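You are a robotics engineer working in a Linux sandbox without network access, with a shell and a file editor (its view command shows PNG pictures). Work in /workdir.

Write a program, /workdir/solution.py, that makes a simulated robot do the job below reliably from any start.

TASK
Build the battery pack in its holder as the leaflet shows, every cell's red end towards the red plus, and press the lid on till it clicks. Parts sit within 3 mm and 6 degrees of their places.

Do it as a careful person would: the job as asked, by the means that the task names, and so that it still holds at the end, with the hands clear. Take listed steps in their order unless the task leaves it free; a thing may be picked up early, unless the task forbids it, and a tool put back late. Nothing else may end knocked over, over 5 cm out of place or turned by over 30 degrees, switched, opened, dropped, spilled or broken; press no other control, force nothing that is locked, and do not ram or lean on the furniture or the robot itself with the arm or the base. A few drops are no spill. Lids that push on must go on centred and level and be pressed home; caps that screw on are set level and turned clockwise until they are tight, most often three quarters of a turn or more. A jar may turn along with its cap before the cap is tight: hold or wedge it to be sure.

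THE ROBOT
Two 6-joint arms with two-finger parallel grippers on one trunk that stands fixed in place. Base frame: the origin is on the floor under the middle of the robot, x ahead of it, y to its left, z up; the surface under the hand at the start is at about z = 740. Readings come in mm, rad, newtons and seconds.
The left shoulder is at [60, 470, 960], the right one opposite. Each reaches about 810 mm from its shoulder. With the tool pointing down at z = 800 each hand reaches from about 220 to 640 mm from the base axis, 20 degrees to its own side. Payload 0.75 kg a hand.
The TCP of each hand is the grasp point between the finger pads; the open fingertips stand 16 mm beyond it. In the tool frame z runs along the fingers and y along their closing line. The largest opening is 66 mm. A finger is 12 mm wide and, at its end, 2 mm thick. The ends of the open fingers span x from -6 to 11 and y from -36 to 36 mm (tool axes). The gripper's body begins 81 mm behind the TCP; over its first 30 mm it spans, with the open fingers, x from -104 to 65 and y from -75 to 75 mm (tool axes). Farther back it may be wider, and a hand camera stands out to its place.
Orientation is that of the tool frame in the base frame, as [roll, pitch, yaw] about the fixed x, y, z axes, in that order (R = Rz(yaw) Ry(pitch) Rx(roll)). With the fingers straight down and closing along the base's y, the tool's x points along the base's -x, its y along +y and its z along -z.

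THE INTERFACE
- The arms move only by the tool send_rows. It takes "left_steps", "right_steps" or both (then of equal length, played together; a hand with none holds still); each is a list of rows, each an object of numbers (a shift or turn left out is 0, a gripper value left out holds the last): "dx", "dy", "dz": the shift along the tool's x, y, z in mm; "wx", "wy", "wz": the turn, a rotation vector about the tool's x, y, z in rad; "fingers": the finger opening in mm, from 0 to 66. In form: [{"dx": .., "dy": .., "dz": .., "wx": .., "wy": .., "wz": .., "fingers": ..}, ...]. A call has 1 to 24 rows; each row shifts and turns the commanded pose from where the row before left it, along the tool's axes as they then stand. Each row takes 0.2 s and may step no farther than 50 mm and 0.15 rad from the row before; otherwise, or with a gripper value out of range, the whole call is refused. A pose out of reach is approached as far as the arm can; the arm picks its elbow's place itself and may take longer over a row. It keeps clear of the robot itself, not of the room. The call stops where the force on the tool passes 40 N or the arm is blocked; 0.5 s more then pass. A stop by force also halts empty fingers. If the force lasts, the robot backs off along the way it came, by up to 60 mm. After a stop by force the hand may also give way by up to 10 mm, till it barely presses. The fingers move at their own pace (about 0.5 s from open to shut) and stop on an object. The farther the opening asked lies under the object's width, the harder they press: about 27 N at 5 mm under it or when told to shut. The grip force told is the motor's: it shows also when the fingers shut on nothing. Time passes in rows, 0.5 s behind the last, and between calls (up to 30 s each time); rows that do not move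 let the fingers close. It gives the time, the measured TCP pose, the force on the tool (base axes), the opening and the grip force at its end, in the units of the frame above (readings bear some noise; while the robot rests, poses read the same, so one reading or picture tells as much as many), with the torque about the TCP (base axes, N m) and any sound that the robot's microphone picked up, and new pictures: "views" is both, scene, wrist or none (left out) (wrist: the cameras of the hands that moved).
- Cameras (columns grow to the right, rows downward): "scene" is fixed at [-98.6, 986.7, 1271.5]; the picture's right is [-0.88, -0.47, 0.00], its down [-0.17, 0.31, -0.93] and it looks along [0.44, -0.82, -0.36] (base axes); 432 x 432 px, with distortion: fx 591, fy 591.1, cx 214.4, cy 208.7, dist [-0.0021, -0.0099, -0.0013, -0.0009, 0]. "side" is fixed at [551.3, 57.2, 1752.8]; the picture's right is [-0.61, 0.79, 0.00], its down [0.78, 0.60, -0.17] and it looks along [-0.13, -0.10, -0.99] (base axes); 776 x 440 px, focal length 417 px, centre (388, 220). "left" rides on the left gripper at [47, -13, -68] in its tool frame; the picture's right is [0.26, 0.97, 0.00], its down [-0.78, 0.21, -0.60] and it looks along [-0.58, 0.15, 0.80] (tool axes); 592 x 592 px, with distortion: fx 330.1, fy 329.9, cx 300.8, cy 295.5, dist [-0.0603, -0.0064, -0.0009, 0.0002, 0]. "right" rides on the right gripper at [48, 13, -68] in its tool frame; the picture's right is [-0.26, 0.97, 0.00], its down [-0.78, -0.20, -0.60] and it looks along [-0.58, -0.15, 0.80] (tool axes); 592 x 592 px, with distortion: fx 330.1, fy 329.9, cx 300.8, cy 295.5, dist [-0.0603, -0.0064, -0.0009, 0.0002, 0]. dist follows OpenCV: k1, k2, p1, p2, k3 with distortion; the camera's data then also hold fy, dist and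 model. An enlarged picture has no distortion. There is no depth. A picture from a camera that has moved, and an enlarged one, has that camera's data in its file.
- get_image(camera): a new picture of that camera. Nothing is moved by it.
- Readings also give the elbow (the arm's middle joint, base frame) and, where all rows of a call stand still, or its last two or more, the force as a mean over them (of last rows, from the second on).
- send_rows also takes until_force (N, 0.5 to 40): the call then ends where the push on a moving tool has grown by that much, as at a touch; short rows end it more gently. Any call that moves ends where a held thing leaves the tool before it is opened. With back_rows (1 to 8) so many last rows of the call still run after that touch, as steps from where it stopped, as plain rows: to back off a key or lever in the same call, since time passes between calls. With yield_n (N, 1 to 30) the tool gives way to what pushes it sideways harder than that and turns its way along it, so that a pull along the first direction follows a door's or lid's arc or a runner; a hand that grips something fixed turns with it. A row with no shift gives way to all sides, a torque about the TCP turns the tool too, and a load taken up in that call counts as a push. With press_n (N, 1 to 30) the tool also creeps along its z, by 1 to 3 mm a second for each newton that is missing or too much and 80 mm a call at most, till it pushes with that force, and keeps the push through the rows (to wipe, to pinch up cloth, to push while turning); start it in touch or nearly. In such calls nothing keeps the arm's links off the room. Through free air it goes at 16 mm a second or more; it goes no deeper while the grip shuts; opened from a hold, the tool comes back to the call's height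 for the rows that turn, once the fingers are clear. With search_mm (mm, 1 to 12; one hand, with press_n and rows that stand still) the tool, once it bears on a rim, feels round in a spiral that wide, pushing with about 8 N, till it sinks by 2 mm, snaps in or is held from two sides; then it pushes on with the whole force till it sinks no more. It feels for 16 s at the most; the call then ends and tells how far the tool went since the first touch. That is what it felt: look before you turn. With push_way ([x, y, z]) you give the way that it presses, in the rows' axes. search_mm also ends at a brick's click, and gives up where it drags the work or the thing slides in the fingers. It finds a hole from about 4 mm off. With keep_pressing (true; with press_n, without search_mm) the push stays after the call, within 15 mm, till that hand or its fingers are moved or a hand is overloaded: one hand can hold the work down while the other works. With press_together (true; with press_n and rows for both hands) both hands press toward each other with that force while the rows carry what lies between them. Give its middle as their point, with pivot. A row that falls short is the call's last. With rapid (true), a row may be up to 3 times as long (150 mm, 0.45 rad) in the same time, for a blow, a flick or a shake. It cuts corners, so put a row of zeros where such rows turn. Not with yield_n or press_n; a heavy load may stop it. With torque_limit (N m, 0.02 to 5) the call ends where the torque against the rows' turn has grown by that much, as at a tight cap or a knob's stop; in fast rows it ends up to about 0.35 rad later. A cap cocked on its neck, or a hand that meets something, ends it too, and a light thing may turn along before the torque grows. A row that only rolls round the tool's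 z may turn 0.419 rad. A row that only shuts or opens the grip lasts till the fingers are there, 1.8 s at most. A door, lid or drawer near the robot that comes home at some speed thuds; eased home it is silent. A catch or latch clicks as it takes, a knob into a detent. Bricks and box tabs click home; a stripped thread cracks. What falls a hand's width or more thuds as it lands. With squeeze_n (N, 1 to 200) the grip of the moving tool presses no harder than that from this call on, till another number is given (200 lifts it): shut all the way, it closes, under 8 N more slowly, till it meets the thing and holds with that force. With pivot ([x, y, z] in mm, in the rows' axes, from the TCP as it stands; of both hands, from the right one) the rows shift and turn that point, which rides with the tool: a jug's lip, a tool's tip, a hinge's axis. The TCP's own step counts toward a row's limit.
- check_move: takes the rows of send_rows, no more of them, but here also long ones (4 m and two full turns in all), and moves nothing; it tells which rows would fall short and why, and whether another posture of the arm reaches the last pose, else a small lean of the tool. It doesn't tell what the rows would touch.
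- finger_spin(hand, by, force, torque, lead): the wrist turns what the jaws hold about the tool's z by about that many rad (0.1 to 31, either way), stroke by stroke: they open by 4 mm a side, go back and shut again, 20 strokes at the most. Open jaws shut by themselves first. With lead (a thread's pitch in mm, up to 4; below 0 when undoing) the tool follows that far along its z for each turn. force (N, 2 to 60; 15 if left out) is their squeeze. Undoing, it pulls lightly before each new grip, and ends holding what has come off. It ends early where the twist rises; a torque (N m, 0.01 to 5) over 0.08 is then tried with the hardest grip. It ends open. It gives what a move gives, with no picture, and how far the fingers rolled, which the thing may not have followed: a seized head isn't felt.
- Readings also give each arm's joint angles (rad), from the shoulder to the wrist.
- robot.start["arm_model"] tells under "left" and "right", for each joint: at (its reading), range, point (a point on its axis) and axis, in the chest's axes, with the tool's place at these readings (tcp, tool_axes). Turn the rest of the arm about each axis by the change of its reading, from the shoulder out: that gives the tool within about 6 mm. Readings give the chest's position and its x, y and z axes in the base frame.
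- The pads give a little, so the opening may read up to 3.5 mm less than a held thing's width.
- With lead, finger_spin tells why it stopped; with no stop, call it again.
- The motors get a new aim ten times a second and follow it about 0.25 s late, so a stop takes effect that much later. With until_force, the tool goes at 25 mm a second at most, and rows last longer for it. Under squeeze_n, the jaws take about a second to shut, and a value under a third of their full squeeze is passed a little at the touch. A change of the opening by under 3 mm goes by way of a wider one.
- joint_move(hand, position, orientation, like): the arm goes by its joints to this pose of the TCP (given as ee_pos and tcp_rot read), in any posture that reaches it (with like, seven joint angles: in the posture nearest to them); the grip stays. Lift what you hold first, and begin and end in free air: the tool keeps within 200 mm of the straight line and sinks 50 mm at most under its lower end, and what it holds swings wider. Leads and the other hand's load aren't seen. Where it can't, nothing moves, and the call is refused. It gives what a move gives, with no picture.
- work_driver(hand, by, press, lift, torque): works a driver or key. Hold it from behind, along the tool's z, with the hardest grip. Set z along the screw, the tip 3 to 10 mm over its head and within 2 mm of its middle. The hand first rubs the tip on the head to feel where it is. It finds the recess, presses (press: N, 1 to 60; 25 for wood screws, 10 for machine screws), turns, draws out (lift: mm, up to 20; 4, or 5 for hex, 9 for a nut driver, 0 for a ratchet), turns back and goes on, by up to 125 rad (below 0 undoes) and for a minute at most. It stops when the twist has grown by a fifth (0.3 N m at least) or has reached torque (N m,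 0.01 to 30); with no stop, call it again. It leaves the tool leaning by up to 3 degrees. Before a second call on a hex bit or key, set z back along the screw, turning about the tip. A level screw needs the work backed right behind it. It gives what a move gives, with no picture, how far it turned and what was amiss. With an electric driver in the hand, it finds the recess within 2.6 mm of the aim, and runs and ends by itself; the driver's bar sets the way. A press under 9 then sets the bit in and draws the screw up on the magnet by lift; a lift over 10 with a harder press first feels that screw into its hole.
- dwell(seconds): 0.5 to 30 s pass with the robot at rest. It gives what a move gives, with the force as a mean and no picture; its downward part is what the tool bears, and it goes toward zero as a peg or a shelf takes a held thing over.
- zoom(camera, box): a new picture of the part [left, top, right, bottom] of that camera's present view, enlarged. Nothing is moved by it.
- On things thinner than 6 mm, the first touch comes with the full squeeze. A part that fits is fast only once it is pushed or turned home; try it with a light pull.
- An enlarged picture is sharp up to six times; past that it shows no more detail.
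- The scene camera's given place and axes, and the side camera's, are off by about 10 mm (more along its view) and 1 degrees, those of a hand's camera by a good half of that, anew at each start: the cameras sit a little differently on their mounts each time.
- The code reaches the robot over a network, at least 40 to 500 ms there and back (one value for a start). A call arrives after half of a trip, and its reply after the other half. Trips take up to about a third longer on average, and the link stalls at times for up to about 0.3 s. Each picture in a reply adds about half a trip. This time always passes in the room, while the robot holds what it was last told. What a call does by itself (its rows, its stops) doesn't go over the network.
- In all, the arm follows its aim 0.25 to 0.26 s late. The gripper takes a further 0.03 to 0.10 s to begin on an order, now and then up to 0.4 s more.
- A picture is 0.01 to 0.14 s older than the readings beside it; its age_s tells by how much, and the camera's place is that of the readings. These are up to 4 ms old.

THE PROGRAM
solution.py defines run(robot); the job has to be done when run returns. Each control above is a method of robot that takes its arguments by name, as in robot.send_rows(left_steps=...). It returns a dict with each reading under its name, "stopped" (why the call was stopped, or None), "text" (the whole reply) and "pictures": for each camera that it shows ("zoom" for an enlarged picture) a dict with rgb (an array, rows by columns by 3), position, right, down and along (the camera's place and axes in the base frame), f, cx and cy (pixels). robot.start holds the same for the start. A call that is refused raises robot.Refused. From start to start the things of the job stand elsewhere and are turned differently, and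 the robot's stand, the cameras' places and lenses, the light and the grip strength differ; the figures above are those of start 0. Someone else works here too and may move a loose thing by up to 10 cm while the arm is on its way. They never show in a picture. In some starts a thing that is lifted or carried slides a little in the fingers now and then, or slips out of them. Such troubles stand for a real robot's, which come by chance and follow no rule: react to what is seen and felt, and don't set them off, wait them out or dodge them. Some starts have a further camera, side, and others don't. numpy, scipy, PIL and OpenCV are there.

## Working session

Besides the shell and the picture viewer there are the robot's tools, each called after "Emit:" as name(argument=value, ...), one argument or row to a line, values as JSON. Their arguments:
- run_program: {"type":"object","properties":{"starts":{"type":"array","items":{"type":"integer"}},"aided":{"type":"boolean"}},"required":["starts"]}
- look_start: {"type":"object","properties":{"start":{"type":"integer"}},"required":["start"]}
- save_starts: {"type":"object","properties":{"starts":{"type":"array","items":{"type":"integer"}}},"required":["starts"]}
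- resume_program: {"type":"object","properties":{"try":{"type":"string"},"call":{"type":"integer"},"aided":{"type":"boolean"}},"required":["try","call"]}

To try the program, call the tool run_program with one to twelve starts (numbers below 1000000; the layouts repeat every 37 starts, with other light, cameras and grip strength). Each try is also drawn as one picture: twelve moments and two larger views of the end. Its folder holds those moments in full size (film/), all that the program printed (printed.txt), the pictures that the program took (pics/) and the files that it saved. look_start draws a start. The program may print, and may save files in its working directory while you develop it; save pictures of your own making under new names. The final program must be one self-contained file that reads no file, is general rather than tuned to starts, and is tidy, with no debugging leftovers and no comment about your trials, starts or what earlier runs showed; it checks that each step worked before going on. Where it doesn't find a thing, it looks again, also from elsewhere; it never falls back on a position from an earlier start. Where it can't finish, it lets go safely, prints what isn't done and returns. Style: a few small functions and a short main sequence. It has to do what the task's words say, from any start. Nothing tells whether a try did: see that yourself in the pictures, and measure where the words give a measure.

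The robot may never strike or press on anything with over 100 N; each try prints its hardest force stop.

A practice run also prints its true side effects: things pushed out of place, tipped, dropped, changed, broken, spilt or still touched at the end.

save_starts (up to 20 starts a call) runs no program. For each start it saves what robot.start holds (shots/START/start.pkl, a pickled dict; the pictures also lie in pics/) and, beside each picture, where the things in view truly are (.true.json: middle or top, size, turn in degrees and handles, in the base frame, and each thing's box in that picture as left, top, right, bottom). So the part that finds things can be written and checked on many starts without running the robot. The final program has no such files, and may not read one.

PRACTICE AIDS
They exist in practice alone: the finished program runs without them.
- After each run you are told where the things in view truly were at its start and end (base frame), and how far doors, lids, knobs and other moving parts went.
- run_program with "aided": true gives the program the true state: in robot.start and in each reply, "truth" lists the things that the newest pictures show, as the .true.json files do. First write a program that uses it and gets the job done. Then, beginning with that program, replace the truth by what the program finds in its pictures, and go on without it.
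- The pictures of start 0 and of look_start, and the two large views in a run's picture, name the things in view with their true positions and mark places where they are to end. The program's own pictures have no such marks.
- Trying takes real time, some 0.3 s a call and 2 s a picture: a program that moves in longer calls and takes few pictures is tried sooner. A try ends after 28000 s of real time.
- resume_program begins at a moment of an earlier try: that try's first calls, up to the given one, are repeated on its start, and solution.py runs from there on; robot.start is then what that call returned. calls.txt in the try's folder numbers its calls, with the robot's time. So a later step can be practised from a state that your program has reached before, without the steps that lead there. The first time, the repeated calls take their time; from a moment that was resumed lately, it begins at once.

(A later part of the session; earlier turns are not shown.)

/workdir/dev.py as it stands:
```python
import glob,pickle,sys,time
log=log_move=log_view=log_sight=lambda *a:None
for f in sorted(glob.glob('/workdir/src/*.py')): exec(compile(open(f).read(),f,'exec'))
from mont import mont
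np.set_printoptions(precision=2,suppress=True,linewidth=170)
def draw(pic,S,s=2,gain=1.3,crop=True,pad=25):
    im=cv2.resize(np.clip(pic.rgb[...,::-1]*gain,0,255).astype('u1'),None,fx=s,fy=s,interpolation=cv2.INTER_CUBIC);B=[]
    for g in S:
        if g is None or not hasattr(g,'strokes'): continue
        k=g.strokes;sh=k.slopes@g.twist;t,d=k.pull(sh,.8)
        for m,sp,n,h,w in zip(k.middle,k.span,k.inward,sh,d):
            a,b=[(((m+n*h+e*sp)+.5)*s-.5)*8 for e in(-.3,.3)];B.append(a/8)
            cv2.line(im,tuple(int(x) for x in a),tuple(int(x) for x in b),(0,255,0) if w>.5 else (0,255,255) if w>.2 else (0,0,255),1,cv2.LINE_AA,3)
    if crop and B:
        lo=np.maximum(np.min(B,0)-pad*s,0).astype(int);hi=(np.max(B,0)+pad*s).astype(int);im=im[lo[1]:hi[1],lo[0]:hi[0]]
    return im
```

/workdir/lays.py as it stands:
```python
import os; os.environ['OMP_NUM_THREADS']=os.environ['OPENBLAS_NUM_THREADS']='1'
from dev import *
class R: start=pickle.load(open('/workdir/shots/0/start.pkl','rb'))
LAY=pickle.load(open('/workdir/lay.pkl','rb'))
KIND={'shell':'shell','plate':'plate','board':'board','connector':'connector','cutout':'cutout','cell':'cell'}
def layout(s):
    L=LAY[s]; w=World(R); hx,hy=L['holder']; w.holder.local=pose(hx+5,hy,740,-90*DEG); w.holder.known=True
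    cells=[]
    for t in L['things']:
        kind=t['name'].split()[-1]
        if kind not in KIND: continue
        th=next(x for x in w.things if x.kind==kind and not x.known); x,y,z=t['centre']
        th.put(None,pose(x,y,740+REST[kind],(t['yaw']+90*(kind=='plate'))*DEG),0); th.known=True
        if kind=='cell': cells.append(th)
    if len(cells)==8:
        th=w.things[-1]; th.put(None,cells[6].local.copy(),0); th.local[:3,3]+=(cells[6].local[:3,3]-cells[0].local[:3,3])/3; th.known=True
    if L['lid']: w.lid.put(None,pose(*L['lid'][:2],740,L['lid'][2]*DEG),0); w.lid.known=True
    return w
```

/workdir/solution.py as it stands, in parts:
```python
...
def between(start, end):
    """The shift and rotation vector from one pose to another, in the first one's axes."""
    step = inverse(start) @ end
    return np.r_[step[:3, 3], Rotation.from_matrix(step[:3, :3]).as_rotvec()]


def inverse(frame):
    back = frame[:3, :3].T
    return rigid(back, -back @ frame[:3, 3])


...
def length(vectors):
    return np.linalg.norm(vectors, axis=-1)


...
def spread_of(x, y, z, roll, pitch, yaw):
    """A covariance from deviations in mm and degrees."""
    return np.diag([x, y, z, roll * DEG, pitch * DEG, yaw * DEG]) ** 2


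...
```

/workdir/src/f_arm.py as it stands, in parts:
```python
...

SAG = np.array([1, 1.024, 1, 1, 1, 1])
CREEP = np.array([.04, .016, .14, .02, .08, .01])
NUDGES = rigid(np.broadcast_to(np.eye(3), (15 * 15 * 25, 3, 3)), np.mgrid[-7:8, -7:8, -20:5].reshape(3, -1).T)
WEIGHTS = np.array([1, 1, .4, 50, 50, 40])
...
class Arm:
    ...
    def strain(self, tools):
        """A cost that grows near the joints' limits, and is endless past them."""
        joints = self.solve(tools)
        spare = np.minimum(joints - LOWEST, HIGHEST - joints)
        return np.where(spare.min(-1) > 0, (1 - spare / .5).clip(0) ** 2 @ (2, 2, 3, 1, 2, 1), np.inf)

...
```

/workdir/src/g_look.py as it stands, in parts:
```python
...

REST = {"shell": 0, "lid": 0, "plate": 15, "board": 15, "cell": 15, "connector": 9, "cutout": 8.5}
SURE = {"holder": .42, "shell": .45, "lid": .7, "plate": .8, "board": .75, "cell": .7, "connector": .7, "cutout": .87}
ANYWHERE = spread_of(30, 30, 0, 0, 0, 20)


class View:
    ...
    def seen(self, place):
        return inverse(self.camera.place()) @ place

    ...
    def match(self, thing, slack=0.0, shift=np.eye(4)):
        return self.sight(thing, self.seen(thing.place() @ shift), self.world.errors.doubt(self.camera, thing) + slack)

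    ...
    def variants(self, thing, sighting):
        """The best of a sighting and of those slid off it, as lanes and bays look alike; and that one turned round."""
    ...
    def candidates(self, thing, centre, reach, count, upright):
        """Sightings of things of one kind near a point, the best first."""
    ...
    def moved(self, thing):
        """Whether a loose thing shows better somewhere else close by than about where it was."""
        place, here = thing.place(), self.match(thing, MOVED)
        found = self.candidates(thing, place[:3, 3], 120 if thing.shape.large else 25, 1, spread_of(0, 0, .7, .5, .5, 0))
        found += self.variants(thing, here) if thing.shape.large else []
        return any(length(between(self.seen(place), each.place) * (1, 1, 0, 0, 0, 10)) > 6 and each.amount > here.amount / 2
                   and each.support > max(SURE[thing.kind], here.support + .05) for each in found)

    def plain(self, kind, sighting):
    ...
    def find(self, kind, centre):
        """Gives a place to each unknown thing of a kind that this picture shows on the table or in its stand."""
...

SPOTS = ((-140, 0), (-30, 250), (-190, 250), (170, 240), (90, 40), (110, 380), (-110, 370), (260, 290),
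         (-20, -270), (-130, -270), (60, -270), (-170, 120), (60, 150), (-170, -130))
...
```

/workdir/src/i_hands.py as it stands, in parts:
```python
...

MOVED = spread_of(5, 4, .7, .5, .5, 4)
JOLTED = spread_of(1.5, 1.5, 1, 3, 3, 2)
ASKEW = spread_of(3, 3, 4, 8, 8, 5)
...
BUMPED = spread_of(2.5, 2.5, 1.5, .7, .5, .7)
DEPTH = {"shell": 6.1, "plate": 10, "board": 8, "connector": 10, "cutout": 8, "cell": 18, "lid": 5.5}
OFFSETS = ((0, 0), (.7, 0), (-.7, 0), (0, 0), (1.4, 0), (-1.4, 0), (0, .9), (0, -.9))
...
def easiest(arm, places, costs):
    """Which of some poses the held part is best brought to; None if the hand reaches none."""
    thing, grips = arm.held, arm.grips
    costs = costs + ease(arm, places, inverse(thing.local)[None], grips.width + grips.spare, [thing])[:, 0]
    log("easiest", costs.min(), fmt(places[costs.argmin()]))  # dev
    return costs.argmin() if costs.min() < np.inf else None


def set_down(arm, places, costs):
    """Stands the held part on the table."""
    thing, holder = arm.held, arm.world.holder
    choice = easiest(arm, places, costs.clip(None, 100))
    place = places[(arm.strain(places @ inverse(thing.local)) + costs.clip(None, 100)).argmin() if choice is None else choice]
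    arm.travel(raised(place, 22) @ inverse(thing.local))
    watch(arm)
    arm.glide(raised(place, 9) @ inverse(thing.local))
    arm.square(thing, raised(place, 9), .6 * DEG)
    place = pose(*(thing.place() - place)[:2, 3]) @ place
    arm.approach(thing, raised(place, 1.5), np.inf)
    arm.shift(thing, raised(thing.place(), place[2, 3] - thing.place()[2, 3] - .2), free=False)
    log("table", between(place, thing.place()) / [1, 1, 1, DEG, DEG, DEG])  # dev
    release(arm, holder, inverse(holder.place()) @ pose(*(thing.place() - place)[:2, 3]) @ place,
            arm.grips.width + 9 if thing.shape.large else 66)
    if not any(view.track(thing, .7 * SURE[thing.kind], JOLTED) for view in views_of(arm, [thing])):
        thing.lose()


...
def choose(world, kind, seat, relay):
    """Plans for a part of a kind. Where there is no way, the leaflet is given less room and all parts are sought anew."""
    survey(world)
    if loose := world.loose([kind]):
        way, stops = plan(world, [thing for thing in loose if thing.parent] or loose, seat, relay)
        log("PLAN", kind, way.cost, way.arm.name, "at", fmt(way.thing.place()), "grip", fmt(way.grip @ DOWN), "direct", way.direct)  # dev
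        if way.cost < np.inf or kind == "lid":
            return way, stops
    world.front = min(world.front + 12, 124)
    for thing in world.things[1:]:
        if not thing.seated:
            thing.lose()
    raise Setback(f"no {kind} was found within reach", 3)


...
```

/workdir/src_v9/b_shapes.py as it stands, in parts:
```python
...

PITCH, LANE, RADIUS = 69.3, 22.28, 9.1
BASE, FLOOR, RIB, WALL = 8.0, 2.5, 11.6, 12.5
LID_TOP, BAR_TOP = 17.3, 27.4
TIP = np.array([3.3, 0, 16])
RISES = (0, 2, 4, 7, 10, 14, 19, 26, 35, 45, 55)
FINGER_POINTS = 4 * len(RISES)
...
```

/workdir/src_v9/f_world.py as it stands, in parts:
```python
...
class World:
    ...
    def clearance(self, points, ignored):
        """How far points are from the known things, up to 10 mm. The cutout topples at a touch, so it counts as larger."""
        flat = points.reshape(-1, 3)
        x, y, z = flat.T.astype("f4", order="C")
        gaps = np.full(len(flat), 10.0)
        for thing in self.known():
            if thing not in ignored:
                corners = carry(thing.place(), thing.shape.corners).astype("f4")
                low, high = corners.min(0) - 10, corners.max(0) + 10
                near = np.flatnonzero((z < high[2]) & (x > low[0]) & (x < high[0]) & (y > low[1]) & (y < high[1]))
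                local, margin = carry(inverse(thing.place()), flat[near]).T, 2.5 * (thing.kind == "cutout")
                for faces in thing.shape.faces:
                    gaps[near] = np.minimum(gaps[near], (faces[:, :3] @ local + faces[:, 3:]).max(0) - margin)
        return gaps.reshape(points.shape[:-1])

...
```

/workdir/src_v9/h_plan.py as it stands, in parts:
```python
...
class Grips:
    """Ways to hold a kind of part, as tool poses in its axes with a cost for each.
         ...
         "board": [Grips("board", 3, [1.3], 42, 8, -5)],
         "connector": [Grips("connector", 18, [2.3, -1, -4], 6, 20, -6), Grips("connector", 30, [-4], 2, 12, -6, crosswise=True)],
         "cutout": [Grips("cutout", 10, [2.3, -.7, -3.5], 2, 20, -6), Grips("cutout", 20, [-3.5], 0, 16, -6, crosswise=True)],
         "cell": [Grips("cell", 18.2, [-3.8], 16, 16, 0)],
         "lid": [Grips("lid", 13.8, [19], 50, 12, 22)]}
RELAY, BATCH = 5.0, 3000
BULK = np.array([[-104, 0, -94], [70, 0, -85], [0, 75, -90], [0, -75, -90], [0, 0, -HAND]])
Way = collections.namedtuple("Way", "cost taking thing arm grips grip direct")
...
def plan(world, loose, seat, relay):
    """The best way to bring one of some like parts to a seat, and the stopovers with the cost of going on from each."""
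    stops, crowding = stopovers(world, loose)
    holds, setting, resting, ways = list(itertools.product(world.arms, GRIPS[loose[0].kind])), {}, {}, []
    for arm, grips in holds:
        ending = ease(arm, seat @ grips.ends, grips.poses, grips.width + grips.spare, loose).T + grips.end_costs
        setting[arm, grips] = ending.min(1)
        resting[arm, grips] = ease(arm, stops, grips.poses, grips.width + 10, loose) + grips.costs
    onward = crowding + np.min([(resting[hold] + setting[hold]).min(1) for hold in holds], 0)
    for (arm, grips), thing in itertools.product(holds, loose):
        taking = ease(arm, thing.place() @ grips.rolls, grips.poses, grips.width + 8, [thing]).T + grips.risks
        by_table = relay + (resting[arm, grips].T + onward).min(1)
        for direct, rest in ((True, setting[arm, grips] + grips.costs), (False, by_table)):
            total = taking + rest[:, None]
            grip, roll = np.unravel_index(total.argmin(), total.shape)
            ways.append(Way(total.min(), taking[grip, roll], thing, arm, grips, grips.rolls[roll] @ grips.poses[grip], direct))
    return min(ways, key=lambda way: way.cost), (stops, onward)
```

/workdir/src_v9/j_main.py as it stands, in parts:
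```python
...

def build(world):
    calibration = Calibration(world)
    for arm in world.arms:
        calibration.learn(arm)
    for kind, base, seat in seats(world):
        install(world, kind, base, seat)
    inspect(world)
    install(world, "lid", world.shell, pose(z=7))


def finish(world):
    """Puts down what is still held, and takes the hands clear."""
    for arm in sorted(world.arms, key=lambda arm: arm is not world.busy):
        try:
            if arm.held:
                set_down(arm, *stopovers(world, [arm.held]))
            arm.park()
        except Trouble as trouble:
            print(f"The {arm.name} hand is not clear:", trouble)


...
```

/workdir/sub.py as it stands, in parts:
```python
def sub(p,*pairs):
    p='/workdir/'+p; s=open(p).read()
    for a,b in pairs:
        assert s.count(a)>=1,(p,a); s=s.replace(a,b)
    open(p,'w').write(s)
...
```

```bash
cd /workdir && cat > e2.py <<'E'
from sub import *
sub('src/f_world.py',
('''        """How far points are from the known things, up to 10 mm. The cutout topples at a touch, so it counts as larger."""''',
 '''        """How far points are from the known things, up to 10 mm. The cutout topples easily, so it counts as larger."""'''))
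sub('src/g_look.py',
('''        place, here = thing.place(), self.match(thing, MOVED)
        found = self.candidates(thing, place[:3, 3], 120 if thing.shape.large else 25, 1, spread_of(0, 0, .7, .5, .5, 0))
        found += self.variants(thing, here) if thing.shape.large else []
        return any(length(between(self.seen(place), each.place) * (1, 1, 0, 0, 0, 10)) > 6 and each.amount > here.amount / 2
                   and each.support > max(SURE[thing.kind], here.support + .05) for each in found)
''','''        place, here, large = thing.place(), self.match(thing, MOVED), thing.shape.large
        found = self.candidates(thing, place[:3, 3], 120 if large else 25, 1, spread_of(0, 0, .7, .5, .5, 0))
        found += self.variants(thing, here) if large else []
        return any(length(between(self.seen(place), each.place) * (1, 1, 0, 0, 0, 10)) > 6
                   and each.amount > here.amount / 2 and each.support > max(SURE[thing.kind], here.support + .05)
                   for each in found)
'''),
('''REST = {''','''# How high each kind of part rests over the table, and the share of its edges that must show for a find.
REST = {'''),
('''ANYWHERE = spread_of(30, 30, 0, 0, 0, 20)
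''','''ANYWHERE = spread_of(30, 30, 0, 0, 0, 20)
MOVED = spread_of(5, 4, .7, .5, .5, 4)
'''),
('''SPOTS = (''','''# Points to look at, from the holder, which together cover the table.
SPOTS = ('''))
sub('src/h_plan.py',
('''Grips("connector", 18, [2.3, -1, -4], 6, 20, -6), Grips(''','''Grips("connector", 18, [2.3, -1, -4], 6, 20, -6),
                       Grips('''),
('''Grips("cutout", 10, [2.3, -.7, -3.5], 2, 20, -6), Grips(''','''Grips("cutout", 10, [2.3, -.7, -3.5], 2, 20, -6),
                    Grips('''),
('''            ways.append(Way(total.min(), taking[grip, roll], thing, arm, grips, grips.rolls[roll] @ grips.poses[grip], direct))
''','''            tool = grips.rolls[roll] @ grips.poses[grip]
            ways.append(Way(total.min(), taking[grip, roll], thing, arm, grips, tool, direct))
'''),
('''RELAY, BATCH = 5.0, 3000
''','''RELAY = 5.0  # the cost of putting a part down on the way
BATCH = 3000  # poses weighed at a time
'''))
sub('src/f_arm.py',
('''SAG = np.array([1, 1.024, 1, 1, 1, 1])
CREEP = np.array([.04, .016, .14, .02, .08, .01])
''','''SAG = np.array([1, 1.024, 1, 1, 1, 1])  # each joint's resting angle over its aim
CREEP = np.array([.04, .016, .14, .02, .08, .01])  # the share of its lag that a stuck joint makes up in a step
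'''))
sub('src/b_shapes.py',
('''PITCH, LANE, RADIUS = 69.3, 22.28, 9.1
BASE, FLOOR, RIB, WALL = 8.0, 2.5, 11.6, 12.5
''','''PITCH, LANE, RADIUS = 69.3, 22.28, 9.1  # the grid of the cells, and their size
BASE, FLOOR, RIB, WALL = 8.0, 2.5, 11.6, 12.5  # heights on holder and shell
'''),
('''TIP = np.array([3.3, 0, 16])
''','''TIP = np.array([3.3, 0, 16])  # between the fingertips, in tool axes
'''))
sub('src/i_hands.py',
('''MOVED = spread_of(5, 4, .7, .5, .5, 4)
''',''),
('''DEPTH = {''','''# How deep each kind of part goes into its seat, and the aims that are tried in turn where it catches.
DEPTH = {'''),
('''    thing, holder = arm.held, arm.world.holder
    choice = easiest(arm, places, costs.clip(None, 100))
    place = places[(arm.strain(places @ inverse(thing.local)) + costs.clip(None, 100)).argmin() if choice is None else choice]
''','''    thing, holder, costs = arm.held, arm.world.holder, costs.clip(None, 100)
    choice = easiest(arm, places, costs)
    place = places[(arm.strain(places @ inverse(thing.local)) + costs).argmin() if choice is None else choice]
'''),
('''    """Plans for a part of a kind. Where there is no way, the leaflet is given less room and all parts are sought anew."""''',
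 '''    """Plans for a part of a kind. Where there is no way, the leaflet gets less room and the parts are sought anew."""'''))
sub('src/j_main.py',
('''        except Trouble as trouble:
            print(f"The {arm.name} hand''','''        except (Trouble, arm.robot.Refused) as trouble:
            print(f"The {arm.name} hand'''),
('''        build(world)
    except (Trouble, robot.Refused) as trouble:
        print(f"Stopped, because {trouble}. Not put in:", ", ".join(thing.kind for thing in world.things[1:] if not thing.seated))
''','''        build(world)
        print("The pack is built and its lid has clicked.")
    except Exception as trouble:
        undone = ", ".join(thing.kind for thing in world.things[1:] if not thing.seated)
        print(f"Stopped: {trouble}. Not put in: {undone}.")
'''))
E
python e2.py; ./mk.sh; awk 'length>120{print NR": "length": "$0}' solution.py; python -c "import solution"; rm -rf __pycache__; sed -n 1,200p mock2.py | head -70
```

```text
# whole job on the offline plant, with perfect sight
from lays import *
import dev,plant,traceback
from multiprocessing import Pool
class Bot:
    Refused=Exception
    def __init__(s,seed):
        s.p={n:plant.Plant(seed,n,read_tool(R.start,n)) for n in SIDES}; s.open={n:66. for n in SIDES}; s.width=0; s.calls=0; s.low=1e9; s.far=0
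    def send_rows(s,**k):
        n=next(n for n in SIDES if n+'_steps' in k); s.calls+=1; s.p[n].trace=[]; r=s.p[n].send_rows(**k)
        for row in k[n+'_steps']:
            assert length([row.get(a,0) for a in ROW[:3]])<=50 and length([row.get(a,0) for a in ROW[3:]])<=.15
            if 'fingers' in row: s.open[n]=row["fingers"] or s.width
        r[n+'_opening']=s.open[n]; r[n+'_force']=r[n+'_moment']=0; r['stopped']=None; r['text']='click' if 'press_n' in k else ''
        s.far=np.maximum(s.far,np.maximum(LOWEST-np.array(s.p[n].trace),np.array(s.p[n].trace)-HIGHEST).max(0))
        return r
class FakeView:
    def __init__(s,arm): s.world=arm.world
    def track(s,*a): return True
    def moved(s,*a): return False
    def __bool__(s): return True
    def match(s,*a): return type("S",(),dict(amount=50))
def f(seed):
    w=layout(seed); b=Bot(seed); out=[]; [w.bound_leaflet(t) for t in w.things]
    for a in w.arms: a.robot=b
    def lg(*a):
        if a[0]=='PLAN': out.append('%s%.0f%s%s'%(a[1][:2] if a[1] not in('plate','cell') else '',a[2],a[3][0],'' if a[-1] else '*'))
        if a[0]=='easiest' and abs(a[1])>8: out.append('(e%.0f)'%a[1])
        if a[0]=='route' and (a[1]>110 or a[2]): out.append('<%.0f,%d,%d>'%a[1:])
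        if a[0]=='HOOK': out.append('hook%.0f'%a[1]); w.lid.local=pose(-25)@w.lid.local
    def sv(w):
        for t in w.things: t.known=True
    dev.log=lg; dev.View=FakeView; dev.survey=sv; dev.fmt=lambda P:''
    def mis(arm,things):
        for t in things: t.seated=True
    dev.misplaced=mis
    g0=Arm.grasp
    def gr(a,t,g): b.width=g.width; g0(a,t,g)
    Arm.grasp=gr
    try:
        for k,(kind,base,local) in enumerate(seats(w)):
            if k>=int(os.environ.get('FROM',0)): install(w,kind,base,local)
            else: t=w.loose([kind])[0]; t.put(base,local,0); t.seated=True
        install(w,'lid',w.shell,pose(z=7))
    except Trouble as e: out.append(str(e))
    Arm.grasp=g0
    return '%d (%d,%d) '%(seed,*w.holder.place()[:2,3])+' '.join(out)+' calls %d over %.2f'%(b.calls,b.far.max())
for l in Pool(2).imap(f,[int(a) for a in sys.argv[1:]] or range(37)): print(l,flush=True)
```

```bash
cd /workdir && time FROM=8 timeout 400 python mock2.py 1 26 2>&1 | cut -c1-260; cp -r src src_v10; sed -n 1,30p solution.py; tail -42 solution.py
```

```text
1 (559,44) 8r* 2l 10r* 4l 10r 9r* 3l 10r* 4l 10r* 3r 10r* 3l 14r* 4l 18r* 3r li5l <153,0,0> calls 506 over 0.00
26 (457,-8) 2r 1r 2r 3r 3r 1r 6r 2r 2r li2l <116,0,0> calls 287 over 0.00
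"""Builds the battery pack: shell, plates, electronics, cells and lid.

The hand cameras match the known shapes of the parts against their pictures.
One Kalman filter holds where the parts are and how far the arms read wrong.
A planner chooses hand, grip and lean, and puts a part down on the way where
no single grip reaches both ends. Units are mm, rad and newtons.
"""
import collections
import functools
import itertools

import cv2
import numpy as np
from scipy.linalg import block_diag
from scipy.ndimage import maximum_filter1d
from scipy.spatial import ConvexHull
from scipy.spatial.transform import Rotation

TABLE = 740.0
DEG = np.pi / 180


class Trouble(Exception):
    """A step that could not be done."""


class Setback(Trouble):
    """A step that went wrong but can be begun again; it counts as so many tries."""

    def __init__(self, reason, tries=1):
        yield "plate", shell, pose(bay * (PITCH - .2), -LANE / 2, 11.5, 90 * DEG)
    yield "board", shell, pose(-40.2, 33.45, 11.5)
    yield "connector", shell, pose(46.3, 33.4, 11.5)
    yield "cutout", shell, pose(88.45, 33.4, 11)
    for lane, bay in itertools.product((.5, -.5, -1.5), range(3)):
        tops = sorted(carry(thing.local, np.array([0, 0, 9]))[0] for thing in world.things if thing.kind == "plate")
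        middle = np.clip((tops[bay] + tops[bay + 1]) / 2, (bay - 1) * PITCH - 1, (bay - 1) * PITCH + 1)
        yield "cell", shell, pose(middle, lane * LANE, 11.6)


# ---------------------------------------------------------------- the job

def build(world):
    calibration = Calibration(world)
    for arm in world.arms:
        calibration.learn(arm)
    for kind, base, seat in seats(world):
        install(world, kind, base, seat)
    inspect(world)
    install(world, "lid", world.shell, pose(z=7))


def finish(world):
    """Puts down what is still held, and takes the hands clear."""
    for arm in sorted(world.arms, key=lambda arm: arm is not world.busy):
        try:
            if arm.held:
                set_down(arm, *stopovers(world, [arm.held]))
            arm.park()
        except (Trouble, arm.robot.Refused) as trouble:
            print(f"The {arm.name} hand is not clear:", trouble)


def run(robot):
    world = World(robot)
    try:
        build(world)
        print("The pack is built and its lid has clicked.")
    except Exception as trouble:
        undone = ", ".join(thing.kind for thing in world.things[1:] if not thing.seated)
        print(f"Stopped: {trouble}. Not put in: {undone}.")
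    finish(world)
real	0m20.717s
user	0m33.505s
sys	0m5.702s
```

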